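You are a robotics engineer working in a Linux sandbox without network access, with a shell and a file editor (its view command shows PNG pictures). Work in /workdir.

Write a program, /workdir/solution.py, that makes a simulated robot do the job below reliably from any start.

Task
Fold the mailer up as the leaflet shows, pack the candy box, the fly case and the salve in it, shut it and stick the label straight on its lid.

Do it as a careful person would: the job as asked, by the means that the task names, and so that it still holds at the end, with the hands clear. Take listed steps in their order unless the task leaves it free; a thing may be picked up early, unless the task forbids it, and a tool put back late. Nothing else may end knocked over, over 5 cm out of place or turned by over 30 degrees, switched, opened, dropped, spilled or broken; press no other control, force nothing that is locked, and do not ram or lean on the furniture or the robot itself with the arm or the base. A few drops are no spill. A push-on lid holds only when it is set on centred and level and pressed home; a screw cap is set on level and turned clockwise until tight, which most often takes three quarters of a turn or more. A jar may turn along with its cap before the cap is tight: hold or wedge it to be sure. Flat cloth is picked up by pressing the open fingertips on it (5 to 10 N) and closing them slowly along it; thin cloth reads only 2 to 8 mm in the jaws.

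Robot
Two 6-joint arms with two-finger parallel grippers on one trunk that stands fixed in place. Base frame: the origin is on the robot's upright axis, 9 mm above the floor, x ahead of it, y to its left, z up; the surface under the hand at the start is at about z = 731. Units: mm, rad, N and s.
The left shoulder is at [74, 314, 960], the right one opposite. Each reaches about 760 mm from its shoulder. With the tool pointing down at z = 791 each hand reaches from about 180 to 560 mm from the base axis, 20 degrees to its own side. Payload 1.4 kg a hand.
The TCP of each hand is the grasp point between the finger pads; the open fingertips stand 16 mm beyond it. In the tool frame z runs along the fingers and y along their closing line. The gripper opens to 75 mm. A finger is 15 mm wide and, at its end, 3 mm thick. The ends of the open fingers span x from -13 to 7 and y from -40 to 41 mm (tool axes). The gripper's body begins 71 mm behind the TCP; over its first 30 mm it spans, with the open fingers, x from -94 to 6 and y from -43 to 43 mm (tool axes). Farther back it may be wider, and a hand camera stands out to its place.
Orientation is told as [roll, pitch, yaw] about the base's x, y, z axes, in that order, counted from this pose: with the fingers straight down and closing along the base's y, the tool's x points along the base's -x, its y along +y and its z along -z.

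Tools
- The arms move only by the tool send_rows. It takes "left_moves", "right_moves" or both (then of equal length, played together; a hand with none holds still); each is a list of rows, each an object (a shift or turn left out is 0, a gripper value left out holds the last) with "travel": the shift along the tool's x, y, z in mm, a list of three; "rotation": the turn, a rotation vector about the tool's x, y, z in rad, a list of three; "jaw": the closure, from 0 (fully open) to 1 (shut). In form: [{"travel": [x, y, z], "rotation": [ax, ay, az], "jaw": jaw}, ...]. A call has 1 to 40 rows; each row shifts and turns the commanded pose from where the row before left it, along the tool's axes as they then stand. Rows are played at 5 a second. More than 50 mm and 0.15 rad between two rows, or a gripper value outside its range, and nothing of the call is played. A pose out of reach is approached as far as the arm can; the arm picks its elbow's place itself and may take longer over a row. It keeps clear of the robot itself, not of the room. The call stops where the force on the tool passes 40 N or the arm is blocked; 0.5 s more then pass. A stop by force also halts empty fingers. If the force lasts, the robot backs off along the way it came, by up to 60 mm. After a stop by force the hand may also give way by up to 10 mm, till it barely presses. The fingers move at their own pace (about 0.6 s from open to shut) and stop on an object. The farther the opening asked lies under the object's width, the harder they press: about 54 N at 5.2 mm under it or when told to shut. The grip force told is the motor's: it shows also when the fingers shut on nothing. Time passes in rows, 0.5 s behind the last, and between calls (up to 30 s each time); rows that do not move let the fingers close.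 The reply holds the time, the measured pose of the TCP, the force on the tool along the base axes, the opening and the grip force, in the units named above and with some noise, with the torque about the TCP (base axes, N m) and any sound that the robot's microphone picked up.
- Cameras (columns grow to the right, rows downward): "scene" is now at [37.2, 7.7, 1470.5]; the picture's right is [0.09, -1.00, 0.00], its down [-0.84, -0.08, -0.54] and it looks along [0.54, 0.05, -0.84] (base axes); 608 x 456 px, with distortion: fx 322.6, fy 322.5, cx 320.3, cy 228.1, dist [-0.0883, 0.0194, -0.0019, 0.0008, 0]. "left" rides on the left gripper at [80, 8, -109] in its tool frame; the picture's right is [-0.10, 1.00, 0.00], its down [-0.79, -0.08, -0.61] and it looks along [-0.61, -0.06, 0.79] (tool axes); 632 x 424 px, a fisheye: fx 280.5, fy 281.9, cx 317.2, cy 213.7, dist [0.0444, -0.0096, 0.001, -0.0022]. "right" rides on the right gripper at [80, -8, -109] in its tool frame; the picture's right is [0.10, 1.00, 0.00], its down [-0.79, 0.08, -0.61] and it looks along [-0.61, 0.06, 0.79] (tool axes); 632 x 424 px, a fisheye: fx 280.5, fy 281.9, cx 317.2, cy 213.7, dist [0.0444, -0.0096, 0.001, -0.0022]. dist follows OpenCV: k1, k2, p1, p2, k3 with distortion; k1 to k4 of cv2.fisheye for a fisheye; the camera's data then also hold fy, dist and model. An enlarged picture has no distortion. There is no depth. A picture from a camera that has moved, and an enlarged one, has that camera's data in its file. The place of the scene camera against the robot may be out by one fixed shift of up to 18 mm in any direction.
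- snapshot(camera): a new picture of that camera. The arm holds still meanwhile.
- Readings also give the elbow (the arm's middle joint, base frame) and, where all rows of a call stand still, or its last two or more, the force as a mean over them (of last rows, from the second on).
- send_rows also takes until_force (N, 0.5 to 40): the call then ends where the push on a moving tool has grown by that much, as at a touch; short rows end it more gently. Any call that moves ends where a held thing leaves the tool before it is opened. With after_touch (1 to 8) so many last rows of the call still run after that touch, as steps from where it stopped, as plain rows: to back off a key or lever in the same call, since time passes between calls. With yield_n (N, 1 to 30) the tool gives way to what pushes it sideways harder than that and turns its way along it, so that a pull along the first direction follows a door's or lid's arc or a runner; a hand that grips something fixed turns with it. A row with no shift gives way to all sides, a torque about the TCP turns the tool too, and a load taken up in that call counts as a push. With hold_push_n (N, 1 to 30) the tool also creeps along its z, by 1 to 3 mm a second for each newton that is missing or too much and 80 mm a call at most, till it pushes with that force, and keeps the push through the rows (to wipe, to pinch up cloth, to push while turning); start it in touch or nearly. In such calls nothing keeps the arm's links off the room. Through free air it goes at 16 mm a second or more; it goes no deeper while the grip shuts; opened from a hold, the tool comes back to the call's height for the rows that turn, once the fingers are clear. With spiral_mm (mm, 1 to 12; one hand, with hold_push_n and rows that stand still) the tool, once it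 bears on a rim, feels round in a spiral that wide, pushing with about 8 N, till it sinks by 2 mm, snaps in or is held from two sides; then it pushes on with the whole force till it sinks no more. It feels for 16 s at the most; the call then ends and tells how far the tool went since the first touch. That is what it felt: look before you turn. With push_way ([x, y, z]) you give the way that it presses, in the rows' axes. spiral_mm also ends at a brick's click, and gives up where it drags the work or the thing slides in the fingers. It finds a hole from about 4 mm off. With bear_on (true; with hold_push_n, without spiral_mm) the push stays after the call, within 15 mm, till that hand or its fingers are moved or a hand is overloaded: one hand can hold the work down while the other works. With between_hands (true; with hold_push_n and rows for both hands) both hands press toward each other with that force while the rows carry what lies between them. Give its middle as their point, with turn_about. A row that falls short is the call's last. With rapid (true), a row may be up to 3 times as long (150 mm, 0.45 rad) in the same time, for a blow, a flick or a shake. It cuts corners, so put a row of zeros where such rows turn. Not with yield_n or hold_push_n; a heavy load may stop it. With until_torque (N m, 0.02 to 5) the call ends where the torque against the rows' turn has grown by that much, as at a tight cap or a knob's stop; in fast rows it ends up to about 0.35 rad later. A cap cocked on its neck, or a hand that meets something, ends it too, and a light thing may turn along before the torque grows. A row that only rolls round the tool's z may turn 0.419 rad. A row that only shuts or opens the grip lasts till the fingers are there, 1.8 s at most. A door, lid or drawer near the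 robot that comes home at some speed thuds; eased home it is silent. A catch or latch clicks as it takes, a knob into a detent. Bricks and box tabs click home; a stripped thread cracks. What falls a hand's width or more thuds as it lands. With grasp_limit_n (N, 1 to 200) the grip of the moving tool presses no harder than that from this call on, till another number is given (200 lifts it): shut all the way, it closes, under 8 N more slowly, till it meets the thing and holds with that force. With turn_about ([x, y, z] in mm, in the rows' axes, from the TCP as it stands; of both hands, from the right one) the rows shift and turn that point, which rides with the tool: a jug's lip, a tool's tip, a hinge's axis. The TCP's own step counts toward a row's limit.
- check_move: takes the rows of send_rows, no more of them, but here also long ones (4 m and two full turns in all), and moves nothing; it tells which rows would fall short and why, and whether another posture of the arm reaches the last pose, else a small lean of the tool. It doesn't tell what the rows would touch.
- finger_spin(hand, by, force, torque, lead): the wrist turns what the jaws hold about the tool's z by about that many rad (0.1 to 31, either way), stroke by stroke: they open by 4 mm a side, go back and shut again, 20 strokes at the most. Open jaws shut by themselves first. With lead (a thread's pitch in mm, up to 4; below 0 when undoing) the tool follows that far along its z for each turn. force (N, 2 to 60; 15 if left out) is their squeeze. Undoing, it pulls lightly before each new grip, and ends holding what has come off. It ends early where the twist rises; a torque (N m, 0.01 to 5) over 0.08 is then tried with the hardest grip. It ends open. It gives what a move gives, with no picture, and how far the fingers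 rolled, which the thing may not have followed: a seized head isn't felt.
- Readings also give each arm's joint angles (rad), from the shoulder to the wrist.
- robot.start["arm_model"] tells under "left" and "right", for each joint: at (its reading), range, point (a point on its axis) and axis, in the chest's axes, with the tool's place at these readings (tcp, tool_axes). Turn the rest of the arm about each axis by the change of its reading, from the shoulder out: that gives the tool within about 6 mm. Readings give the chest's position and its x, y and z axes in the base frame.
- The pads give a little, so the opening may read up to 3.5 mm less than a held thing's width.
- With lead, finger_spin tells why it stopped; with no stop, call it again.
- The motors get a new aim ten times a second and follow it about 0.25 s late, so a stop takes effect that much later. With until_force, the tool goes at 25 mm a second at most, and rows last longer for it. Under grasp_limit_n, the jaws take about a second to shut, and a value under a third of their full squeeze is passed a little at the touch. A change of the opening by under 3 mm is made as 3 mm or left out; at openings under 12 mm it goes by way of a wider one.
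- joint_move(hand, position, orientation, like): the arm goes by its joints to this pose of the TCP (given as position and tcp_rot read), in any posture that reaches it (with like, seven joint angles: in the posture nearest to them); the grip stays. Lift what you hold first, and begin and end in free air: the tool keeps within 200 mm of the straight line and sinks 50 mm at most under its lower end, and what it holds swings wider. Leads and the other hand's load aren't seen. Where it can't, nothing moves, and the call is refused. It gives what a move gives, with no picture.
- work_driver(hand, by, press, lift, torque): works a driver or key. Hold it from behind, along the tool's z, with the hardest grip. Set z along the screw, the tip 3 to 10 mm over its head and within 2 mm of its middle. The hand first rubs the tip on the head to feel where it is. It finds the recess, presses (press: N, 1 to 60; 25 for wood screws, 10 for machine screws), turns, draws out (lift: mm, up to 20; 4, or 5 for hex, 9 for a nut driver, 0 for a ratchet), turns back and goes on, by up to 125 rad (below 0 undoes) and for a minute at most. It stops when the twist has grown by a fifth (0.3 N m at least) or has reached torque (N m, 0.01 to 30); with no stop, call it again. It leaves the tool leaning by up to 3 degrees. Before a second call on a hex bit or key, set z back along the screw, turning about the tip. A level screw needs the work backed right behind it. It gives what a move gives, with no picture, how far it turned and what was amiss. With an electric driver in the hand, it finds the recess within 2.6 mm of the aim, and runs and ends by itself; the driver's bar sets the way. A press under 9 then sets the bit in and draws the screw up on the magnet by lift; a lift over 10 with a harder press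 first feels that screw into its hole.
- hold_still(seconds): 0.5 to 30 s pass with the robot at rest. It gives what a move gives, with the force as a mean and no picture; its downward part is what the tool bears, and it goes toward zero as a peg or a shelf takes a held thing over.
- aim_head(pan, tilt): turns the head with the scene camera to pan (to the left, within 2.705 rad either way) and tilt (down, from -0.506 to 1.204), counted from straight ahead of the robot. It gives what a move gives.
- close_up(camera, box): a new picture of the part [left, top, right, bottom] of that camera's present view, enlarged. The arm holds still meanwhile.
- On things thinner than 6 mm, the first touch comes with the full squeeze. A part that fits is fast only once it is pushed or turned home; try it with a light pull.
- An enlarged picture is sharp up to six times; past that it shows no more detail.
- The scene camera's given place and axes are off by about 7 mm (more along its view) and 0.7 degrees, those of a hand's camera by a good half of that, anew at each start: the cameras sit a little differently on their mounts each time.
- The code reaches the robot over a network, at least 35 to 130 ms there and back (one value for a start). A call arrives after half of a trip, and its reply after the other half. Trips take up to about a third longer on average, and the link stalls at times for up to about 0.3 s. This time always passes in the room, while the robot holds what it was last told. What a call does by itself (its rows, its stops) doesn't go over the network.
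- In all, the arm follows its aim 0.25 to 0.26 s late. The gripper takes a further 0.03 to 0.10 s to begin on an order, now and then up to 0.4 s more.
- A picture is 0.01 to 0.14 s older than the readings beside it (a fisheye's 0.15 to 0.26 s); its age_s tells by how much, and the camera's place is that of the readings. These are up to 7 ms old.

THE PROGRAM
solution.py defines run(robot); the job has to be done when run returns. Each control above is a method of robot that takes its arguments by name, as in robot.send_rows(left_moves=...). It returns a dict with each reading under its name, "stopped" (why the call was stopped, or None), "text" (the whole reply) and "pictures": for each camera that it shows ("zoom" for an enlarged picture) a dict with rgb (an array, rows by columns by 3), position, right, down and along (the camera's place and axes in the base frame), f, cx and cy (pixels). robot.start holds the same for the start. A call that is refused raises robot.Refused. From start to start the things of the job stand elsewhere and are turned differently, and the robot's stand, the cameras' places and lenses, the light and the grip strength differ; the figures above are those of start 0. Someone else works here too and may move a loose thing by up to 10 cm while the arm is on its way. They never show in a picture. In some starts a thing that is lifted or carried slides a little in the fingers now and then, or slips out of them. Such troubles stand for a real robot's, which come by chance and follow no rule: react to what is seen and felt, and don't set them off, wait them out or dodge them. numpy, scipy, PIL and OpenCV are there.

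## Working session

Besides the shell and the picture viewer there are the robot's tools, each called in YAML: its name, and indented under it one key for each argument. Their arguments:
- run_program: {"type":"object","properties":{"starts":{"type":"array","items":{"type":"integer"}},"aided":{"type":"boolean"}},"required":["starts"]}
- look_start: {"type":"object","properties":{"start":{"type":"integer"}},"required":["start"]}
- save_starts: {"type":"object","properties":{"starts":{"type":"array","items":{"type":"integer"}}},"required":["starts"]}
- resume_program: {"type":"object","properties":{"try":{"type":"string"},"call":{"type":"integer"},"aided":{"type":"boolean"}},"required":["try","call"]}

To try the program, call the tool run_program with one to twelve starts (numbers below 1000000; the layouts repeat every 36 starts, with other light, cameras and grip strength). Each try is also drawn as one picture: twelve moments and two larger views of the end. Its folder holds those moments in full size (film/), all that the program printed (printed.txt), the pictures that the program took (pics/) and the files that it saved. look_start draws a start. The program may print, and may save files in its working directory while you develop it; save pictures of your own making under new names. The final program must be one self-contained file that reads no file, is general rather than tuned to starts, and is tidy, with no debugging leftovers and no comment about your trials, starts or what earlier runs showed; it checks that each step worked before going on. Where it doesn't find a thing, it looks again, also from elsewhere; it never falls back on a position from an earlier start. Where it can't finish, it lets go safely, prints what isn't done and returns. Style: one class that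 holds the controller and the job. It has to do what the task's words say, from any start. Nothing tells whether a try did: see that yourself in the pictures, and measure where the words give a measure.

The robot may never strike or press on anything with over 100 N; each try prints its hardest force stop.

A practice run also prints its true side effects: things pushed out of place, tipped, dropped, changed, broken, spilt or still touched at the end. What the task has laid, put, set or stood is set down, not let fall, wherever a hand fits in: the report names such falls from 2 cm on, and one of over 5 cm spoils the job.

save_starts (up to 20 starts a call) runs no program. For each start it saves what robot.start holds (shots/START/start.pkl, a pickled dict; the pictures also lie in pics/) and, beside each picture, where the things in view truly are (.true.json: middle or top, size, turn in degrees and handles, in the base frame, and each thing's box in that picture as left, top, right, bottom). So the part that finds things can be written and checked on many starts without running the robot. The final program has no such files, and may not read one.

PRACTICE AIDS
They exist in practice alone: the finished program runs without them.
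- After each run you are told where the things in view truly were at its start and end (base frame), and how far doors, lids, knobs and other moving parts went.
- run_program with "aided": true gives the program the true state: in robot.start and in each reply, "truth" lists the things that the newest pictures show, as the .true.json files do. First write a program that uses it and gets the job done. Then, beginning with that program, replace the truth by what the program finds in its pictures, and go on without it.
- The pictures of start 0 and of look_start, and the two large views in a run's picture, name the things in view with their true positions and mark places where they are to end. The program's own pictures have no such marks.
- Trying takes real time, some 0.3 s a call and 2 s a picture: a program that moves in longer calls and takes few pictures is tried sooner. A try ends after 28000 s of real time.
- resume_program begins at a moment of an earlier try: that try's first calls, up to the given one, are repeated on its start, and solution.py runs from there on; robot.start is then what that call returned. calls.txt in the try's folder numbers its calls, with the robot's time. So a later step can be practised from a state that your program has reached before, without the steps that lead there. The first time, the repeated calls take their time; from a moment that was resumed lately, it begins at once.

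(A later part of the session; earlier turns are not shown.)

run_program:
  starts: [737,774,811,848,885,922,959,996,1033,1070,1107,1144]

```text
start 737: the program ran to its end; ended at 1357 s after 794 calls; force stops 0; side effects: none; picture: runs/101_start737/film.png
truly, at the start (base frame, mm): mailer middle [477.0, -100.0, 738.0], turned -93.0 degrees; candy box middle [456.0, 235.0, 745.0], turned -80.0 degrees; mailer inside top [481.0, -100.0, 740.0], turned -93.0 degrees; fly case middle [526.0, 382.0, 745.0], turned -32.0 degrees; salve middle [362.0, 114.0, 745.0], turned 2.0 degrees; label middle [469.0, -368.0, 812.0], turned -125.0 degrees; mailer front wall middle [397.0, -96.0, 738.0], turned to 0.0 degrees (shut 90.0, open 0.0); mailer right front ear middle [392.0, -208.0, 738.0], turned to -0.0 degrees (shut 90.0, open 0.0); mailer right outer wall middle [471.0, -222.0, 738.0], turned to -0.0 degrees (shut 90.0, open 0.0); mailer left front ear middle [404.0, 16.0, 738.0], turned to -0.0 degrees (shut 90.0, open 0.0); mailer right wall top middle [469.0, -255.0, 738.0], turned to -0.0 degrees (shut 90.0, open 0.0); mailer right inner wall middle [467.0, -286.0, 738.0], turned to -0.0 degrees (shut 90.0, open 0.0); mailer left outer wall middle [483.0, 22.0, 738.0], turned to -0.0 degrees (shut 90.0, open 0.0); mailer right back ear middle [550.0, -216.0, 738.0], turned to 0.0 degrees (shut 90.0, open 0.0); mailer back wall middle [557.0, -104.0, 738.0], turned to -0.0 degrees (shut 90.0, open 0.0); mailer left wall top middle [485.0, 55.0, 738.0], turned to -0.0 degrees (shut 90.0, open 0.0)
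truly, at the end (base frame, mm): mailer middle [488.0, 69.0, 738.0], turned -80.0 degrees; candy box middle [507.0, 48.0, 748.0], turned -79.0 degrees; mailer inside top [492.0, 70.0, 740.0], turned -80.0 degrees; fly case middle [510.0, 76.0, 765.0], turned -79.0 degrees; salve middle [496.0, 112.0, 748.0], turned -40.0 degrees; label middle [469.0, -368.0, 812.0], turned -125.0 degrees; label feeder middle [506.0, -394.0, 774.0], turned -125.0 degrees; mailer left lid wing middle [484.0, 149.0, 833.0], turned to 97.0 degrees (shut 90.0, open 0.0); mailer left wall top middle [472.0, 158.0, 797.0], turned to 83.7 degrees (shut 90.0, open 0.0); mailer left front ear middle [443.0, 153.0, 766.0], turned to 89.4 degrees (shut 90.0, open 0.0); mailer left outer wall middle [471.0, 161.0, 768.0], turned to 89.5 degrees (shut 90.0, open 0.0); mailer left inner wall middle [473.0, 154.0, 769.0], turned to 95.6 degrees (shut 90.0, open 0.0); mailer tuck flap middle [472.0, 66.0, 893.0], turned to 51.1 degrees (shut 90.0, open 0.0)
truly, parts that move: mailer front wall turns from 90 (shut) to 0 (open) degrees: 0 at the start, 0 to 151.5 on the way, 89.6 at the end; mailer right front ear turns from 90 (shut) to 0 (open) degrees: -0 at the start, -46.2 to 160.6 on the way, 89.4 at the end; mailer right outer wall turns from 90 (shut) to 0 (open) degrees: -0 at the start, -0 to 90.5 on the way, 89.5 at the end; mailer left front ear turns from 90 (shut) to 0 (open) degrees: -0 at the start, -46.2 to 156.6 on the way, 89.4 at the end; mailer right wall top turns from 90 (shut) to 0 (open) degrees: -0 at the start, -0 to 94.3 on the way, 86.9 at the end; mailer right inner wall turns from 90 (shut) to 0 (open) degrees: -0 at the start, -0.1 to 131.2 on the way, 92.3 at the end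; mailer left outer wall turns from 90 (shut) to 0 (open) degrees: -0 at the start, -0 to 90.5 on the way, 89.5 at the end; mailer right back ear turns from 90 (shut) to 0 (open) degrees: 0 at the start, -35.3 to 159.2 on the way, 89.4 at the end
Stopped, as the mailer's tuck stays at 48 degrees. Not done: shutting the lid, sticking the label on.

start 774: the program ran to its end; ended at 1403 s after 835 calls; force stops 0; side effects: none; picture: runs/101_start774/film.png
truly, at the start (base frame, mm): mailer middle [539.0, -32.0, 747.0], turned 137.0 degrees; candy box middle [462.0, 242.0, 754.0], turned 107.0 degrees; mailer inside top [536.0, -35.0, 749.0], turned 137.0 degrees; fly case middle [342.0, 308.0, 754.0], turned 84.0 degrees; salve middle [438.0, 392.0, 754.0], turned -99.0 degrees; label middle [260.0, -344.0, 821.0], turned -90.0 degrees; label feeder middle [305.0, -344.0, 783.0], turned -90.0 degrees; mailer right inner wall middle [403.0, 95.0, 747.0], turned to -0.0 degrees (shut 90.0, open 0.0); mailer right wall top middle [426.0, 74.0, 747.0], turned to -0.0 degrees (shut 90.0, open 0.0); mailer right outer wall middle [450.0, 52.0, 747.0], turned to -0.0 degrees (shut 90.0, open 0.0); mailer right front ear middle [512.0, 102.0, 747.0], turned to -0.0 degrees (shut 90.0, open 0.0); mailer right back ear middle [403.0, -13.0, 747.0], turned to 0.0 degrees (shut 90.0, open 0.0); mailer tuck flap middle [378.0, -203.0, 747.0], turned to -0.0 degrees (shut 90.0, open 0.0); mailer right lid wing middle [355.0, -78.0, 747.0], turned to 0.0 degrees (shut 90.0, open 0.0); mailer front wall middle [594.0, 26.0, 747.0], turned to 0.0 degrees (shut 90.0, open 0.0); mailer left lid wing middle [505.0, -219.0, 747.0], turned to 0.0 degrees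 (shut 90.0, open 0.0)
truly, at the end (base frame, mm): mailer middle [458.0, 38.0, 747.0], turned -92.0 degrees; label middle [462.0, 16.0, 805.0], turned -93.0 degrees; label feeder middle [305.0, -343.0, 783.0], turned -90.0 degrees; mailer left wall top middle [461.0, 129.0, 806.0], turned to 86.0 degrees (shut 90.0, open 0.0); mailer left front ear middle [431.0, 129.0, 775.0], turned to 89.4 degrees (shut 90.0, open 0.0); mailer left outer wall middle [461.0, 132.0, 777.0], turned to 89.5 degrees (shut 90.0, open 0.0); mailer left inner wall middle [460.0, 125.0, 778.0], turned to 93.2 degrees (shut 90.0, open 0.0); mailer left lid wing middle [461.0, 119.0, 782.0], turned to 94.5 degrees (shut 90.0, open 0.0); mailer front wall middle [406.0, 40.0, 776.0], turned to 89.3 degrees (shut 90.0, open 0.0); mailer right wall top middle [455.0, -52.0, 806.0], turned to 87.4 degrees (shut 90.0, open 0.0); mailer tuck flap middle [409.0, 40.0, 775.0], turned to 88.1 degrees (shut 90.0, open 0.0)
truly, parts that move: mailer right inner wall turns from 90 (shut) to 0 (open) degrees: -0 at the start, -0 to 130.6 on the way, 91.9 at the end; mailer right wall top turns from 90 (shut) to 0 (open) degrees: -0 at the start, -0 to 94.3 on the way, 87.4 at the end; mailer right outer wall turns from 90 (shut) to 0 (open) degrees: -0 at the start, -0 to 90.5 on the way, 89.5 at the end; mailer right front ear turns from 90 (shut) to 0 (open) degrees: -0 at the start, -40.4 to 163 on the way, 89.4 at the end; mailer right back ear turns from 90 (shut) to 0 (open) degrees: 0 at the start, -36.5 to 159 on the way, 89.5 at the end; mailer tuck flap turns from 90 (shut) to 0 (open) degrees: -0 at the start, -0.3 to 116.4 on the way, 88.1 at the end; mailer right lid wing turns from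 90 (shut) to 0 (open) degrees: 0 at the start, -12.1 to 166.2 on the way, 97.9 at the end; mailer front wall turns from 90 (shut) to 0 (open) degrees: 0 at the start, -0.2 to 150 on the way, 89.3 at the end
The mailer is folded, packed, shut and labelled.

start 811: the program ran to its end; ended at 1391 s after 846 calls; force stops 0; side effects: none; picture: runs/101_start811/film.png
truly, at the start (base frame, mm): mailer middle [394.0, -104.0, 740.0], turned -121.0 degrees; candy box middle [559.0, 244.0, 747.0], turned -108.0 degrees; mailer inside top [398.0, -106.0, 741.0], turned -121.0 degrees; fly case middle [441.0, 296.0, 747.0], turned 109.0 degrees; salve middle [482.0, 156.0, 747.0], turned -123.0 degrees; label middle [467.0, -404.0, 813.0], turned -126.0 degrees; mailer right front ear middle [268.0, -159.0, 740.0], turned to -0.0 degrees (shut 90.0, open 0.0); mailer right outer wall middle [331.0, -209.0, 740.0], turned to -0.0 degrees (shut 90.0, open 0.0); mailer right wall top middle [314.0, -236.0, 740.0], turned to -0.0 degrees (shut 90.0, open 0.0); mailer front wall middle [326.0, -62.0, 740.0], turned to 0.0 degrees (shut 90.0, open 0.0); mailer right inner wall middle [297.0, -263.0, 740.0], turned to -0.0 degrees (shut 90.0, open 0.0); mailer right back ear middle [403.0, -241.0, 740.0], turned to 0.0 degrees (shut 90.0, open 0.0); mailer back wall middle [463.0, -146.0, 740.0], turned to -0.0 degrees (shut 90.0, open 0.0); mailer left front ear middle [385.0, 33.0, 740.0], turned to -0.0 degrees (shut 90.0, open 0.0); mailer left outer wall middle [458.0, 1.0, 740.0], turned to -0.0 degrees (shut 90.0, open 0.0); mailer right lid wing middle [477.0, -275.0, 740.0], turned to 0.0 degrees (shut 90.0, open 0.0)
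truly, at the end (base frame, mm): mailer middle [430.0, 41.0, 740.0], turned -90.0 degrees; label middle [431.0, 17.0, 797.0], turned -91.0 degrees; label feeder middle [504.0, -431.0, 776.0], turned -126.0 degrees; mailer left wall top middle [429.0, 131.0, 798.0], turned to 85.3 degrees (shut 90.0, open 0.0); mailer left front ear middle [400.0, 131.0, 767.0], turned to 89.4 degrees (shut 90.0, open 0.0); mailer left outer wall middle [429.0, 134.0, 769.0], turned to 89.5 degrees (shut 90.0, open 0.0); mailer left inner wall middle [429.0, 127.0, 770.0], turned to 94.0 degrees (shut 90.0, open 0.0); mailer left lid wing middle [430.0, 122.0, 774.0], turned to 93.2 degrees (shut 90.0, open 0.0)
truly, parts that move: mailer right front ear turns from 90 (shut) to 0 (open) degrees: -0 at the start, -46.5 to 163.7 on the way, 89.4 at the end; mailer right outer wall turns from 90 (shut) to 0 (open) degrees: -0 at the start, -0 to 90.5 on the way, 89.5 at the end; mailer right wall top turns from 90 (shut) to 0 (open) degrees: -0 at the start, -0 to 94.2 on the way, 88.8 at the end; mailer front wall turns from 90 (shut) to 0 (open) degrees: 0 at the start, 0 to 151.5 on the way, 89.3 at the end; mailer right inner wall turns from 90 (shut) to 0 (open) degrees: -0 at the start, -2.4 to 122.4 on the way, 90.5 at the end; mailer right back ear turns from 90 (shut) to 0 (open) degrees: 0 at the start, -42 to 153.7 on the way, 89.5 at the end; mailer back wall turns from 90 (shut) to 0 (open) degrees: -0 at the start, -0.1 to 151.8 on the way, 91.2 at the end; mailer left front ear turns from 90 (shut) to 0 (open) degrees: -0 at the start, -46.5 to 153.7 on the way, 89.4 at the end
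The mailer is folded, packed, shut and labelled.

start 848: the program ran to its end; ended at 1634 s after 923 calls; force stops 1, the hardest at 40 N; side effects: none; picture: runs/101_start848/film.png
truly, at the start (base frame, mm): mailer middle [445.0, 122.0, 742.0], turned 171.0 degrees; candy box middle [382.0, 320.0, 749.0], turned 157.0 degrees; mailer inside top [444.0, 118.0, 744.0], turned 171.0 degrees; fly case middle [289.0, 389.0, 749.0], turned -84.0 degrees; salve middle [212.0, 439.0, 749.0], turned -88.0 degrees; label middle [371.0, -239.0, 816.0], turned -77.0 degrees; label feeder middle [416.0, -229.0, 778.0], turned -77.0 degrees; mailer right front ear middle [345.0, 217.0, 742.0], turned to -0.0 degrees (shut 90.0, open 0.0); mailer leaflet middle [544.0, 514.0, 874.0], turned -83.0 degrees; mailer right inner wall middle [260.0, 150.0, 742.0], turned to -0.0 degrees (shut 90.0, open 0.0); mailer right wall top middle [291.0, 146.0, 742.0], turned to -0.0 degrees (shut 90.0, open 0.0); mailer right outer wall middle [323.0, 141.0, 742.0], turned to -0.0 degrees (shut 90.0, open 0.0); mailer front wall middle [457.0, 202.0, 742.0], turned to 0.0 degrees (shut 90.0, open 0.0); mailer tuck flap middle [409.0, -110.0, 742.0], turned to -0.0 degrees (shut 90.0, open 0.0); mailer right back ear middle [322.0, 61.0, 742.0], turned to 0.0 degrees (shut 90.0, open 0.0); mailer left front ear middle [568.0, 183.0, 742.0], turned to -0.0 degrees (shut 90.0, open 0.0)
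truly, at the end (base frame, mm): mailer middle [421.0, 115.0, 742.0], turned -92.0 degrees; label middle [422.0, 94.0, 800.0], turned -93.0 degrees; label feeder middle [416.0, -229.0, 778.0], turned -77.0 degrees; mailer left wall top middle [425.0, 205.0, 801.0], turned to 81.4 degrees (shut 90.0, open 0.0); mailer left front ear middle [395.0, 206.0, 770.0], turned to 89.4 degrees (shut 90.0, open 0.0); mailer left outer wall middle [425.0, 209.0, 772.0], turned to 89.6 degrees (shut 90.0, open 0.0); mailer left inner wall middle [425.0, 201.0, 773.0], turned to 97.8 degrees (shut 90.0, open 0.0); mailer left lid wing middle [425.0, 195.0, 777.0], turned to 95.7 degrees (shut 90.0, open 0.0); mailer leaflet middle [541.0, 520.0, 874.0], turned -84.0 degrees; mailer front wall middle [369.0, 117.0, 771.0], turned to 89.3 degrees (shut 90.0, open 0.0); mailer tuck flap middle [372.0, 117.0, 770.0], turned to 88.1 degrees (shut 90.0, open 0.0); mailer lid middle [422.0, 115.0, 798.0], turned to 91.5 degrees (shut 90.0, open 0.0); mailer back wall middle [472.0, 113.0, 772.0], turned to 91.2 degrees (shut 90.0, open 0.0)
truly, parts that move: mailer right front ear turns from 90 (shut) to 0 (open) degrees: -0 at the start, -45.2 to 160.8 on the way, 89.4 at the end; mailer right inner wall turns from 90 (shut) to 0 (open) degrees: -0 at the start, -0 to 126.1 on the way, 91.1 at the end; mailer right wall top turns from 90 (shut) to 0 (open) degrees: -0 at the start, -0 to 94.6 on the way, 88.1 at the end; mailer right outer wall turns from 90 (shut) to 0 (open) degrees: -0 at the start, -0 to 90.5 on the way, 89.5 at the end; mailer front wall turns from 90 (shut) to 0 (open) degrees: 0 at the start, -0.1 to 151.3 on the way, 89.3 at the end; mailer tuck flap turns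 from 90 (shut) to 0 (open) degrees: -0 at the start, -0.1 to 111.7 on the way, 88.1 at the end; mailer right back ear turns from 90 (shut) to 0 (open) degrees: 0 at the start, -36.6 to 154.2 on the way, 89.5 at the end; mailer left front ear turns from 90 (shut) to 0 (open) degrees: -0 at the start, -45.2 to 158.5 on the way, 89.4 at the end
The mailer is folded, packed, shut and labelled.

start 885: the program ran to its end; ended at 1283 s after 739 calls; force stops 0; side effects: none; picture: runs/101_start885/film.png
truly, at the start (base frame, mm): mailer middle [489.0, -39.0, 743.0], turned -84.0 degrees; candy box middle [390.0, 359.0, 750.0], turned 100.0 degrees; mailer inside top [493.0, -39.0, 745.0], turned -84.0 degrees; fly case middle [488.0, 316.0, 750.0], turned 59.0 degrees; salve middle [400.0, 233.0, 750.0], turned 55.0 degrees; label middle [658.0, -233.0, 817.0], turned -116.0 degrees; mailer left inner wall middle [469.0, 146.0, 743.0], turned to -0.0 degrees (shut 90.0, open 0.0); mailer left front ear middle [398.0, 64.0, 743.0], turned to -0.0 degrees (shut 90.0, open 0.0); mailer left wall top middle [472.0, 115.0, 743.0], turned to -0.0 degrees (shut 90.0, open 0.0); mailer left outer wall middle [476.0, 83.0, 743.0], turned to -0.0 degrees (shut 90.0, open 0.0); mailer left back ear middle [556.0, 81.0, 743.0], turned to 0.0 degrees (shut 90.0, open 0.0); mailer front wall middle [410.0, -48.0, 743.0], turned to 0.0 degrees (shut 90.0, open 0.0); mailer right front ear middle [423.0, -160.0, 743.0], turned to -0.0 degrees (shut 90.0, open 0.0); mailer right inner wall middle [510.0, -224.0, 743.0], turned to -0.0 degrees (shut 90.0, open 0.0); mailer leaflet middle [692.0, 343.0, 874.0], turned -88.0 degrees; mailer right wall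 top middle [507.0, -193.0, 743.0], turned to -0.0 degrees (shut 90.0, open 0.0)
truly, at the end (base frame, mm): mailer middle [446.0, 44.0, 743.0], turned -93.0 degrees; label middle [445.0, 23.0, 801.0], turned -93.0 degrees; mailer left wall top middle [451.0, 135.0, 801.0], turned to 89.0 degrees (shut 90.0, open 0.0); mailer left front ear middle [421.0, 136.0, 771.0], turned to 89.4 degrees (shut 90.0, open 0.0); mailer left outer wall middle [451.0, 138.0, 772.0], turned to 89.5 degrees (shut 90.0, open 0.0); mailer left inner wall middle [450.0, 131.0, 773.0], turned to 90.3 degrees (shut 90.0, open 0.0); mailer left lid wing middle [451.0, 124.0, 778.0], turned to 96.5 degrees (shut 90.0, open 0.0); mailer front wall middle [394.0, 47.0, 772.0], turned to 89.3 degrees (shut 90.0, open 0.0); mailer tuck flap middle [397.0, 47.0, 771.0], turned to 88.1 degrees (shut 90.0, open 0.0)
truly, parts that move: mailer left inner wall turns from 90 (shut) to 0 (open) degrees: -0 at the start, -8.5 to 110 on the way, 90.3 at the end; mailer left front ear turns from 90 (shut) to 0 (open) degrees: -0 at the start, -27.9 to 152.3 on the way, 89.4 at the end; mailer left wall top turns from 90 (shut) to 0 (open) degrees: -0 at the start, -0 to 104.1 on the way, 89 at the end; mailer left outer wall turns from 90 (shut) to 0 (open) degrees: -0 at the start, -0 to 90.4 on the way, 89.5 at the end; mailer left back ear turns from 90 (shut) to 0 (open) degrees: 0 at the start, -33 to 155.5 on the way, 89.5 at the end; mailer front wall turns from 90 (shut) to 0 (open) degrees: 0 at the start, 0 to 147 on the way, 89.3 at the end; mailer right front ear turns from 90 (shut) to 0 (open) degrees: -0 at the start, -27.9 to 161.9 on the way, 89.4 at the end; mailer right inner wall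 turns from 90 (shut) to 0 (open) degrees: -0 at the start, -0 to 122.9 on the way, 91.2 at the end
The mailer is folded, packed, shut and labelled.

start 922: the program ran to its end; ended at 1674 s after 1093 calls; force stops 1, the hardest at 40 N; side effects: none; picture: runs/101_start922/film.png
truly, at the start (base frame, mm): mailer middle [411.0, 75.0, 732.0], turned 114.0 degrees; candy box middle [479.0, 310.0, 739.0], turned 88.0 degrees; mailer inside top [408.0, 73.0, 734.0], turned 114.0 degrees; fly case middle [453.0, 425.0, 739.0], turned -22.0 degrees; salve middle [304.0, 334.0, 739.0], turned 101.0 degrees; label middle [275.0, -318.0, 806.0], turned -79.0 degrees; label feeder middle [319.0, -309.0, 768.0], turned -79.0 degrees; mailer right inner wall middle [337.0, 245.0, 732.0], turned to -0.0 degrees (shut 90.0, open 0.0); mailer right wall top middle [349.0, 217.0, 732.0], turned to -0.0 degrees (shut 90.0, open 0.0); mailer right outer wall middle [362.0, 187.0, 732.0], turned to -0.0 degrees (shut 90.0, open 0.0); mailer right back ear middle [294.0, 146.0, 732.0], turned to 0.0 degrees (shut 90.0, open 0.0); mailer right front ear middle [439.0, 209.0, 732.0], turned to -0.0 degrees (shut 90.0, open 0.0); mailer right lid wing middle [224.0, 105.0, 732.0], turned to 0.0 degrees (shut 90.0, open 0.0); mailer back wall middle [337.0, 42.0, 732.0], turned to -0.0 degrees (shut 90.0, open 0.0); mailer front wall middle [485.0, 107.0, 732.0], turned to 0.0 degrees (shut 90.0, open 0.0); mailer lid middle [265.0, 11.0, 732.0], turned to -0.0 degrees (shut 90.0, open 0.0)
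truly, at the end (base frame, mm): label middle [275.0, -318.0, 806.0], turned -79.0 degrees; mailer left wall top middle [426.0, 168.0, 791.0], turned to 81.0 degrees (shut 90.0, open 0.0); mailer left inner wall middle [426.0, 164.0, 763.0], turned to 98.2 degrees (shut 90.0, open 0.0); mailer left outer wall middle [426.0, 171.0, 762.0], turned to 89.6 degrees (shut 90.0, open 0.0); mailer lid middle [429.0, 78.0, 788.0], turned to 91.4 degrees (shut 90.0, open 0.0); mailer front wall middle [377.0, 76.0, 761.0], turned to 89.1 degrees (shut 90.0, open 0.0); mailer right wall top middle [431.0, -12.0, 790.0], turned to 91.8 degrees (shut 90.0, open 0.0); mailer right inner wall middle [431.0, -9.0, 762.0], turned to 87.5 degrees (shut 90.0, open 0.0); mailer right outer wall middle [431.0, -16.0, 762.0], turned to 89.5 degrees (shut 90.0, open 0.0); label feeder middle [319.0, -309.0, 768.0], turned -79.0 degrees; mailer leaflet middle [623.0, 395.0, 864.0], turned -92.0 degrees
truly, parts that move: mailer right inner wall turns from 90 (shut) to 0 (open) degrees: -0 at the start, -2.7 to 111.1 on the way, 87.5 at the end; mailer right wall top turns from 90 (shut) to 0 (open) degrees: -0 at the start, -0 to 103.5 on the way, 91.8 at the end; mailer right outer wall turns from 90 (shut) to 0 (open) degrees: -0 at the start, -0 to 90.5 on the way, 89.5 at the end; mailer right back ear turns from 90 (shut) to 0 (open) degrees: 0 at the start, -31.2 to 172 on the way, 89.5 at the end; mailer right front ear turns from 90 (shut) to 0 (open) degrees: -0 at the start, -38 to 160 on the way, 89.4 at the end; mailer right lid wing turns from 90 (shut) to 0 (open) degrees: 0 at the start, -15.5 to 164.7 on the way, 96.5 at the end; mailer back wall turns from 90 (shut) to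 0 (open) degrees: -0 at the start, -0.1 to 149.1 on the way, 91.3 at the end; mailer front wall turns from 90 (shut) to 0 (open) degrees: 0 at the start, 0 to 149.3 on the way, 89.1 at the end
Stopped, as the hands do not come clear. Not done: sticking the label on.

start 959: the program ran to its end; ended at 1491 s after 854 calls; force stops 0; side effects: none; picture: runs/101_start959/film.png
truly, at the start (base frame, mm): mailer middle [459.0, -22.0, 740.0], turned -72.0 degrees; candy box middle [525.0, 254.0, 747.0], turned 19.0 degrees; mailer inside top [463.0, -21.0, 742.0], turned -72.0 degrees; fly case middle [348.0, 304.0, 747.0], turned 93.0 degrees; salve middle [494.0, 386.0, 747.0], turned 110.0 degrees; label middle [599.0, -354.0, 814.0], turned -39.0 degrees; mailer front wall middle [383.0, -47.0, 740.0], turned to 0.0 degrees (shut 90.0, open 0.0); mailer right front ear middle [419.0, -154.0, 740.0], turned to -0.0 degrees (shut 90.0, open 0.0); mailer left front ear middle [349.0, 60.0, 740.0], turned to -0.0 degrees (shut 90.0, open 0.0); mailer right outer wall middle [497.0, -139.0, 740.0], turned to -0.0 degrees (shut 90.0, open 0.0); mailer left outer wall middle [421.0, 94.0, 740.0], turned to -0.0 degrees (shut 90.0, open 0.0); mailer right wall top middle [507.0, -169.0, 740.0], turned to -0.0 degrees (shut 90.0, open 0.0); mailer left wall top middle [411.0, 125.0, 740.0], turned to -0.0 degrees (shut 90.0, open 0.0); mailer right inner wall middle [517.0, -199.0, 740.0], turned to -0.0 degrees (shut 90.0, open 0.0); mailer left inner wall middle [401.0, 155.0, 740.0], turned to -0.0 degrees (shut 90.0, open 0.0); mailer back wall middle [536.0, 3.0, 740.0], turned to -0.0 degrees (shut 90.0, open 0.0)
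truly, at the end (base frame, mm): mailer middle [442.0, 41.0, 740.0], turned -75.0 degrees; label middle [443.0, 19.0, 797.0], turned -75.0 degrees; mailer left wall top middle [419.0, 128.0, 798.0], turned to 94.3 degrees (shut 90.0, open 0.0); mailer left front ear middle [390.0, 121.0, 768.0], turned to 89.4 degrees (shut 90.0, open 0.0); mailer left outer wall middle [418.0, 132.0, 769.0], turned to 89.5 degrees (shut 90.0, open 0.0); mailer left inner wall middle [420.0, 125.0, 769.0], turned to 84.9 degrees (shut 90.0, open 0.0); mailer left lid wing middle [422.0, 119.0, 775.0], turned to 95.7 degrees (shut 90.0, open 0.0); label feeder middle [627.0, -319.0, 776.0], turned -39.0 degrees; mailer leaflet middle [665.0, 448.0, 871.0], turned -76.0 degrees; mailer right front ear middle [437.0, -53.0, 768.0], turned to 89.4 degrees (shut 90.0, open 0.0); mailer right wall top middle [465.0, -46.0, 798.0], turned to 87.5 degrees (shut 90.0, open 0.0); mailer lid middle [442.0, 41.0, 796.0], turned to 91.5 degrees (shut 90.0, open 0.0)
truly, parts that move: mailer front wall turns from 90 (shut) to 0 (open) degrees: 0 at the start, 0 to 142.7 on the way, 89.3 at the end; mailer right front ear turns from 90 (shut) to 0 (open) degrees: -0 at the start, -18 to 162.6 on the way, 89.4 at the end; mailer left front ear turns from 90 (shut) to 0 (open) degrees: -0 at the start, -18 to 149.2 on the way, 89.4 at the end; mailer right outer wall turns from 90 (shut) to 0 (open) degrees: -0 at the start, -0 to 90.5 on the way, 89.5 at the end; mailer left outer wall turns from 90 (shut) to 0 (open) degrees: -0 at the start, -0 to 90.8 on the way, 89.5 at the end; mailer right wall top turns from 90 (shut) to 0 (open) degrees: -0 at the start, -0 to 93.7 on the way, 87.5 at the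 end; mailer left wall top turns from 90 (shut) to 0 (open) degrees: -0 at the start, -0 to 114.9 on the way, 94.3 at the end; mailer right inner wall turns from 90 (shut) to 0 (open) degrees: -0 at the start, -0 to 128.8 on the way, 91.8 at the end
The mailer is folded, packed, shut and labelled.

start 996: the program ran to its end; ended at 1471 s after 904 calls; force stops 0; side effects: none; picture: runs/101_start996/film.png
truly, at the start (base frame, mm): mailer middle [486.0, -141.0, 737.0], turned 122.0 degrees; candy box middle [474.0, 316.0, 744.0], turned 177.0 degrees; mailer inside top [483.0, -144.0, 738.0], turned 122.0 degrees; fly case middle [572.0, 164.0, 744.0], turned -65.0 degrees; salve middle [572.0, 287.0, 744.0], turned 165.0 degrees; label middle [425.0, -437.0, 811.0], turned -78.0 degrees; mailer lid middle [350.0, -225.0, 737.0], turned to -0.0 degrees (shut 90.0, open 0.0); mailer back wall middle [418.0, -184.0, 737.0], turned to -0.0 degrees (shut 90.0, open 0.0); mailer right lid wing middle [296.0, -137.0, 737.0], turned to 0.0 degrees (shut 90.0, open 0.0); mailer tuck flap middle [286.0, -264.0, 737.0], turned to -0.0 degrees (shut 90.0, open 0.0); mailer right back ear middle [360.0, -87.0, 737.0], turned to 0.0 degrees (shut 90.0, open 0.0); mailer left lid wing middle [404.0, -313.0, 737.0], turned to 0.0 degrees (shut 90.0, open 0.0); mailer left back ear middle [478.0, -279.0, 737.0], turned to 0.0 degrees (shut 90.0, open 0.0); mailer right outer wall middle [422.0, -37.0, 737.0], turned to -0.0 degrees (shut 90.0, open 0.0); mailer right wall top middle [405.0, -10.0, 737.0], turned to -0.0 degrees (shut 90.0, open 0.0); mailer left outer wall middle [550.0, -246.0, 737.0], turned to -0.0 degrees (shut 90.0, open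 0.0)
truly, at the end (base frame, mm): mailer middle [451.0, 46.0, 737.0], turned -93.0 degrees; label middle [452.0, 26.0, 794.0], turned -92.0 degrees; label feeder middle [470.0, -428.0, 773.0], turned -78.0 degrees; mailer left wall top middle [455.0, 136.0, 795.0], turned to 84.3 degrees (shut 90.0, open 0.0); mailer left front ear middle [426.0, 137.0, 765.0], turned to 89.4 degrees (shut 90.0, open 0.0); mailer left outer wall middle [456.0, 139.0, 766.0], turned to 89.5 degrees (shut 90.0, open 0.0); mailer left inner wall middle [455.0, 132.0, 767.0], turned to 95.0 degrees (shut 90.0, open 0.0); mailer left lid wing middle [456.0, 126.0, 772.0], turned to 94.8 degrees (shut 90.0, open 0.0); mailer front wall middle [399.0, 48.0, 766.0], turned to 89.3 degrees (shut 90.0, open 0.0); mailer tuck flap middle [402.0, 48.0, 765.0], turned to 88.1 degrees (shut 90.0, open 0.0)
truly, parts that move: mailer lid turns from 90 (shut) to 0 (open) degrees: -0 at the start, -3.8 to 91.5 on the way, 91.5 at the end; mailer back wall turns from 90 (shut) to 0 (open) degrees: -0 at the start, -0.2 to 150.6 on the way, 91.2 at the end; mailer right lid wing turns from 90 (shut) to 0 (open) degrees: 0 at the start, -13 to 168.9 on the way, 98.9 at the end; mailer tuck flap turns from 90 (shut) to 0 (open) degrees: -0 at the start, -0 to 111.9 on the way, 88.1 at the end; mailer right back ear turns from 90 (shut) to 0 (open) degrees: 0 at the start, -37.4 to 160 on the way, 89.5 at the end; mailer left lid wing turns from 90 (shut) to 0 (open) degrees: 0 at the start, -1.3 to 161.2 on the way, 94.8 at the end; mailer left back ear turns from 90 (shut) to 0 (open) degrees: 0 at the start, -16.7 to 152.7 on the way, 89.5 at the end; mailer right outer wall turns from 90 (shut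) to 0 (open) degrees: -0 at the start, -0 to 90.5 on the way, 89.5 at the end
The mailer is folded, packed, shut and labelled.

start 1033: the program ran to its end; ended at 1360 s after 787 calls; force stops 0; side effects: none; picture: runs/101_start1033/film.png
truly, at the start (base frame, mm): mailer middle [448.0, 85.0, 736.0], turned -117.0 degrees; candy box middle [541.0, 368.0, 743.0], turned -60.0 degrees; mailer inside top [451.0, 84.0, 737.0], turned -117.0 degrees; fly case middle [396.0, 387.0, 743.0], turned 99.0 degrees; salve middle [386.0, 269.0, 743.0], turned -102.0 degrees; label middle [534.0, -305.0, 809.0], turned -87.0 degrees; mailer right front ear middle [326.0, 21.0, 736.0], turned to -0.0 degrees (shut 90.0, open 0.0); mailer left front ear middle [428.0, 221.0, 736.0], turned to -0.0 degrees (shut 90.0, open 0.0); mailer right inner wall middle [363.0, -81.0, 736.0], turned to -0.0 degrees (shut 90.0, open 0.0); mailer right wall top middle [377.0, -53.0, 736.0], turned to -0.0 degrees (shut 90.0, open 0.0); mailer right outer wall middle [392.0, -24.0, 736.0], turned to -0.0 degrees (shut 90.0, open 0.0); mailer front wall middle [376.0, 122.0, 736.0], turned to 0.0 degrees (shut 90.0, open 0.0); mailer left outer wall middle [503.0, 195.0, 736.0], turned to -0.0 degrees (shut 90.0, open 0.0); mailer left wall top middle [518.0, 223.0, 736.0], turned to -0.0 degrees (shut 90.0, open 0.0); mailer left inner wall middle [532.0, 251.0, 736.0], turned to -0.0 degrees (shut 90.0, open 0.0); mailer right back ear middle [467.0, -51.0, 736.0], turned to 0.0 degrees (shut 90.0, open 0.0)
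truly, at the end (base frame, mm): mailer middle [442.0, 50.0, 736.0], turned -92.0 degrees; label middle [437.0, 29.0, 793.0], turned -91.0 degrees; mailer left wall top middle [445.0, 140.0, 794.0], turned to 83.1 degrees (shut 90.0, open 0.0); mailer left front ear middle [416.0, 141.0, 764.0], turned to 89.4 degrees (shut 90.0, open 0.0); mailer left outer wall middle [445.0, 143.0, 765.0], turned to 89.6 degrees (shut 90.0, open 0.0); mailer left inner wall middle [445.0, 136.0, 766.0], turned to 96.1 degrees (shut 90.0, open 0.0); mailer left lid wing middle [446.0, 129.0, 770.0], turned to 97.3 degrees (shut 90.0, open 0.0); label feeder middle [580.0, -303.0, 772.0], turned -87.0 degrees; mailer front wall middle [390.0, 51.0, 764.0], turned to 89.3 degrees (shut 90.0, open 0.0); mailer tuck flap middle [394.0, 51.0, 764.0], turned to 88.1 degrees (shut 90.0, open 0.0)
truly, parts that move: mailer right front ear turns from 90 (shut) to 0 (open) degrees: -0 at the start, -33 to 164.7 on the way, 89.4 at the end; mailer left front ear turns from 90 (shut) to 0 (open) degrees: -0 at the start, -33 to 156.6 on the way, 89.4 at the end; mailer right inner wall turns from 90 (shut) to 0 (open) degrees: -0 at the start, -5.5 to 110.4 on the way, 89.2 at the end; mailer right wall top turns from 90 (shut) to 0 (open) degrees: -0 at the start, -0 to 111.1 on the way, 90.1 at the end; mailer right outer wall turns from 90 (shut) to 0 (open) degrees: -0 at the start, -0 to 90.5 on the way, 89.5 at the end; mailer front wall turns from 90 (shut) to 0 (open) degrees: 0 at the start, 0 to 148.2 on the way, 89.3 at the end; mailer left outer wall turns from 90 (shut) to 0 (open) degrees: -0 at the start, -0 to 90.5 on the way, 89.6 at the end; mailer left wall top turns from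 90 (shut) to 0 (open) degrees: -0 at the start, -0 to 94 on the way, 83.1 at the end
The mailer is folded, packed, shut and labelled.

start 1070: the program ran to its end; ended at 1452 s after 842 calls; force stops 0; side effects: none; picture: runs/101_start1070/film.png
truly, at the start (base frame, mm): mailer middle [377.0, 163.0, 745.0], turned -93.0 degrees; candy box middle [338.0, 628.0, 752.0], turned 91.0 degrees; mailer inside top [381.0, 163.0, 746.0], turned -93.0 degrees; fly case middle [291.0, 487.0, 752.0], turned -102.0 degrees; salve middle [197.0, 473.0, 752.0], turned -144.0 degrees; label middle [434.0, -160.0, 819.0], turned -63.0 degrees; mailer left front ear middle [304.0, 279.0, 745.0], turned to -0.0 degrees (shut 90.0, open 0.0); mailer left outer wall middle [384.0, 285.0, 745.0], turned to -0.0 degrees (shut 90.0, open 0.0); mailer left wall top middle [385.0, 318.0, 745.0], turned to -0.0 degrees (shut 90.0, open 0.0); mailer left inner wall middle [387.0, 349.0, 745.0], turned to -0.0 degrees (shut 90.0, open 0.0); mailer front wall middle [297.0, 167.0, 745.0], turned to 0.0 degrees (shut 90.0, open 0.0); label feeder middle [475.0, -139.0, 781.0], turned -63.0 degrees; mailer left back ear middle [462.0, 271.0, 745.0], turned to 0.0 degrees (shut 90.0, open 0.0); mailer back wall middle [457.0, 158.0, 745.0], turned to -0.0 degrees (shut 90.0, open 0.0); mailer right front ear middle [292.0, 55.0, 745.0], turned to -0.0 degrees (shut 90.0, open 0.0); mailer right inner wall middle [367.0, -23.0, 745.0], turned to -0.0 degrees (shut 90.0, open 0.0)
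truly, at the end (base frame, mm): mailer middle [421.0, 124.0, 745.0], turned -94.0 degrees; label middle [420.0, 101.0, 802.0], turned -95.0 degrees; mailer left wall top middle [428.0, 214.0, 804.0], turned to 80.2 degrees (shut 90.0, open 0.0); mailer left front ear middle [399.0, 216.0, 773.0], turned to 89.5 degrees (shut 90.0, open 0.0); mailer left outer wall middle [428.0, 217.0, 774.0], turned to 89.6 degrees (shut 90.0, open 0.0); mailer left inner wall middle [428.0, 210.0, 776.0], turned to 99.0 degrees (shut 90.0, open 0.0); mailer left lid wing middle [429.0, 204.0, 780.0], turned to 94.7 degrees (shut 90.0, open 0.0); mailer front wall middle [370.0, 128.0, 774.0], turned to 89.3 degrees (shut 90.0, open 0.0); mailer tuck flap middle [373.0, 127.0, 773.0], turned to 88.0 degrees (shut 90.0, open 0.0); mailer lid middle [422.0, 124.0, 801.0], turned to 91.5 degrees (shut 90.0, open 0.0); mailer leaflet middle [540.0, 607.0, 876.0], turned -79.0 degrees; label feeder middle [475.0, -140.0, 781.0], turned -63.0 degrees; mailer back wall middle [472.0, 120.0, 774.0], turned to 91.2 degrees (shut 90.0, open 0.0); mailer right wall top middle [414.0, 34.0, 803.0], turned to 87.9 degrees (shut 90.0, open 0.0); mailer right front ear middle [385.0, 36.0, 773.0], turned to 89.4 degrees (shut 90.0, open 0.0); mailer right lid wing middle [416.0, 43.0, 780.0], turned to 93.9 degrees (shut 90.0, open 0.0)
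truly, parts that move: mailer left front ear turns from 90 (shut) to 0 (open) degrees: -0 at the start, -26.4 to 157.8 on the way, 89.5 at the end; mailer left outer wall turns from 90 (shut) to 0 (open) degrees: -0 at the start, -0.2 to 90.5 on the way, 89.6 at the end; mailer left wall top turns from 90 (shut) to 0 (open) degrees: -0 at the start, -0 to 94 on the way, 80.2 at the end; mailer left inner wall turns from 90 (shut) to 0 (open) degrees: -0 at the start, -0 to 131.1 on the way, 99 at the end; mailer front wall turns from 90 (shut) to 0 (open) degrees: 0 at the start, 0 to 145.9 on the way, 89.3 at the end; mailer left back ear turns from 90 (shut) to 0 (open) degrees: 0 at the start, -21.3 to 154.6 on the way, 89.5 at the end; mailer back wall turns from 90 (shut) to 0 (open) degrees: -0 at the start, -0.1 to 152.9 on the way, 91.2 at the end; mailer right front ear turns from 90 (shut) to 0 (open) degrees: -0 at the start, -26.4 to 160.5 on the way, 89.4 at the end
The mailer is folded, packed, shut and labelled.

start 1107: the program ran to its end; ended at 1394 s after 867 calls; force stops 0; side effects: none; picture: runs/101_start1107/film.png
truly, at the start (base frame, mm): mailer middle [401.0, -152.0, 746.0], turned -116.0 degrees; candy box middle [559.0, 110.0, 753.0], turned 72.0 degrees; mailer inside top [404.0, -154.0, 747.0], turned -116.0 degrees; fly case middle [350.0, 54.0, 753.0], turned -135.0 degrees; salve middle [420.0, 158.0, 753.0], turned 12.0 degrees; label middle [490.0, -433.0, 820.0], turned -78.0 degrees; mailer right outer wall middle [347.0, -262.0, 746.0], turned to -0.0 degrees (shut 90.0, open 0.0); mailer right front ear middle [280.0, -218.0, 746.0], turned to -0.0 degrees (shut 90.0, open 0.0); mailer right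 wall top middle [333.0, -291.0, 746.0], turned to -0.0 degrees (shut 90.0, open 0.0); mailer right inner wall middle [319.0, -319.0, 746.0], turned to -0.0 degrees (shut 90.0, open 0.0); mailer right back ear middle [422.0, -288.0, 746.0], turned to 0.0 degrees (shut 90.0, open 0.0); mailer front wall middle [329.0, -117.0, 746.0], turned to 0.0 degrees (shut 90.0, open 0.0); mailer back wall middle [473.0, -187.0, 746.0], turned to -0.0 degrees (shut 90.0, open 0.0); mailer right lid wing middle [499.0, -315.0, 746.0], turned to 0.0 degrees (shut 90.0, open 0.0); mailer lid middle [544.0, -222.0, 746.0], turned to -0.0 degrees (shut 90.0, open 0.0); mailer left front ear middle [379.0, -16.0, 746.0], turned to -0.0 degrees (shut 90.0, open 0.0)
truly, at the end (base frame, mm): mailer middle [440.0, 36.0, 746.0], turned -92.0 degrees; label middle [440.0, 15.0, 803.0], turned -92.0 degrees; label feeder middle [535.0, -424.0, 782.0], turned -78.0 degrees; mailer left wall top middle [444.0, 126.0, 804.0], turned to 84.1 degrees (shut 90.0, open 0.0); mailer left front ear middle [414.0, 127.0, 774.0], turned to 89.4 degrees (shut 90.0, open 0.0); mailer left outer wall middle [444.0, 130.0, 775.0], turned to 89.5 degrees (shut 90.0, open 0.0); mailer left inner wall middle [444.0, 123.0, 776.0], turned to 95.2 degrees (shut 90.0, open 0.0); mailer left lid wing middle [444.0, 116.0, 781.0], turned to 96.0 degrees (shut 90.0, open 0.0); mailer right wall top middle [437.0, -54.0, 804.0], turned to 88.7 degrees (shut 90.0, open 0.0); mailer right front ear middle [407.0, -53.0, 774.0], turned to 89.4 degrees (shut 90.0, open 0.0)
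truly, parts that move: mailer right outer wall turns from 90 (shut) to 0 (open) degrees: -0 at the start, -0 to 90.5 on the way, 89.5 at the end; mailer right front ear turns from 90 (shut) to 0 (open) degrees: -0 at the start, -32.8 to 161.6 on the way, 89.4 at the end; mailer right wall top turns from 90 (shut) to 0 (open) degrees: -0 at the start, -0 to 93.8 on the way, 88.7 at the end; mailer right inner wall turns from 90 (shut) to 0 (open) degrees: -0 at the start, -0 to 129.5 on the way, 90.6 at the end; mailer right back ear turns from 90 (shut) to 0 (open) degrees: 0 at the start, -52.2 to 151.2 on the way, 89.5 at the end; mailer front wall turns from 90 (shut) to 0 (open) degrees: 0 at the start, 0 to 148.1 on the way, 89.3 at the end; mailer back wall turns from 90 (shut) to 0 (open) degrees: -0 at the start, -1.4 to 154.7 on the way, 91.2 at the end; mailer right lid wing turns from 90 (shut) to 0 (open) degrees: 0 at the start, -12.4 to 160.3 on the way, 94.1 at the end
The mailer is folded, packed, shut and labelled.

start 1144: the program ran to its end; ended at 1489 s after 883 calls; force stops 0; side effects: none; picture: runs/101_start1144/film.png
truly, at the start (base frame, mm): mailer middle [503.0, 26.0, 750.0], turned 27.0 degrees; candy box middle [338.0, 345.0, 757.0], turned -98.0 degrees; mailer inside top [501.0, 30.0, 752.0], turned 27.0 degrees; fly case middle [410.0, 492.0, 757.0], turned 44.0 degrees; salve middle [227.0, 288.0, 757.0], turned -144.0 degrees; label middle [398.0, -206.0, 824.0], turned -120.0 degrees; mailer tuck flap middle [396.0, 235.0, 750.0], turned to -0.0 degrees (shut 90.0, open 0.0); label feeder middle [438.0, -229.0, 786.0], turned -120.0 degrees; mailer left lid wing middle [338.0, 121.0, 750.0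], turned to 0.0 degrees (shut 90.0, open 0.0); mailer lid middle [430.0, 168.0, 750.0], turned to -0.0 degrees (shut 90.0, open 0.0); mailer left back ear middle [367.0, 45.0, 750.0], turned to 0.0 degrees (shut 90.0, open 0.0); mailer right lid wing middle [522.0, 215.0, 750.0], turned to 0.0 degrees (shut 90.0, open 0.0); mailer back wall middle [466.0, 98.0, 750.0], turned to -0.0 degrees (shut 90.0, open 0.0); mailer left front ear middle [438.0, -96.0, 750.0], turned to -0.0 degrees (shut 90.0, open 0.0); mailer right back ear middle [567.0, 147.0, 750.0], turned to 0.0 degrees (shut 90.0, open 0.0); mailer left inner wall middle [337.0, -59.0, 750.0], turned to -0.0 degrees (shut 90.0, open 0.0)
truly, at the end (base frame, mm): mailer middle [409.0, 79.0, 750.0], turned -94.0 degrees; label middle [407.0, 56.0, 808.0], turned -94.0 degrees; label feeder middle [438.0, -229.0, 786.0], turned -120.0 degrees; mailer left wall top middle [415.0, 169.0, 809.0], turned to 81.2 degrees (shut 90.0, open 0.0); mailer left front ear middle [386.0, 171.0, 778.0], turned to 89.4 degrees (shut 90.0, open 0.0); mailer left outer wall middle [416.0, 172.0, 780.0], turned to 89.6 degrees (shut 90.0, open 0.0); mailer left inner wall middle [415.0, 165.0, 781.0], turned to 98.0 degrees (shut 90.0, open 0.0); mailer left lid wing middle [416.0, 158.0, 785.0], turned to 97.5 degrees (shut 90.0, open 0.0); mailer leaflet middle [593.0, 488.0, 882.0], turned -89.0 degrees; mailer front wall middle [357.0, 83.0, 779.0], turned to 89.3 degrees (shut 90.0, open 0.0); mailer tuck flap middle [360.0, 83.0, 778.0], turned to 88.0 degrees (shut 90.0, open 0.0); mailer lid middle [409.0, 79.0, 806.0], turned to 91.5 degrees (shut 90.0, open 0.0); mailer back wall middle [460.0, 76.0, 780.0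], turned to 91.2 degrees (shut 90.0, open 0.0)
truly, parts that move: mailer tuck flap turns from 90 (shut) to 0 (open) degrees: -0 at the start, -0 to 112.2 on the way, 88 at the end; mailer left lid wing turns from 90 (shut) to 0 (open) degrees: 0 at the start, -1.1 to 166 on the way, 97.5 at the end; mailer lid turns from 90 (shut) to 0 (open) degrees: -0 at the start, -4.4 to 91.5 on the way, 91.5 at the end; mailer left back ear turns from 90 (shut) to 0 (open) degrees: 0 at the start, -16 to 154.3 on the way, 89.5 at the end; mailer right lid wing turns from 90 (shut) to 0 (open) degrees: 0 at the start, -14.1 to 163.3 on the way, 96.2 at the end; mailer back wall turns from 90 (shut) to 0 (open) degrees: -0 at the start, -0.1 to 150.2 on the way, 91.2 at the end; mailer left front ear turns from 90 (shut) to 0 (open) degrees: -0 at the start, -48.9 to 154.2 on the way, 89.4 at the end; mailer right back ear turns from 90 (shut) to 0 (open) degrees: 0 at the start, -35.8 to 157 on the way, 89.5 at the end
The mailer is folded, packed, shut and labelled.
```

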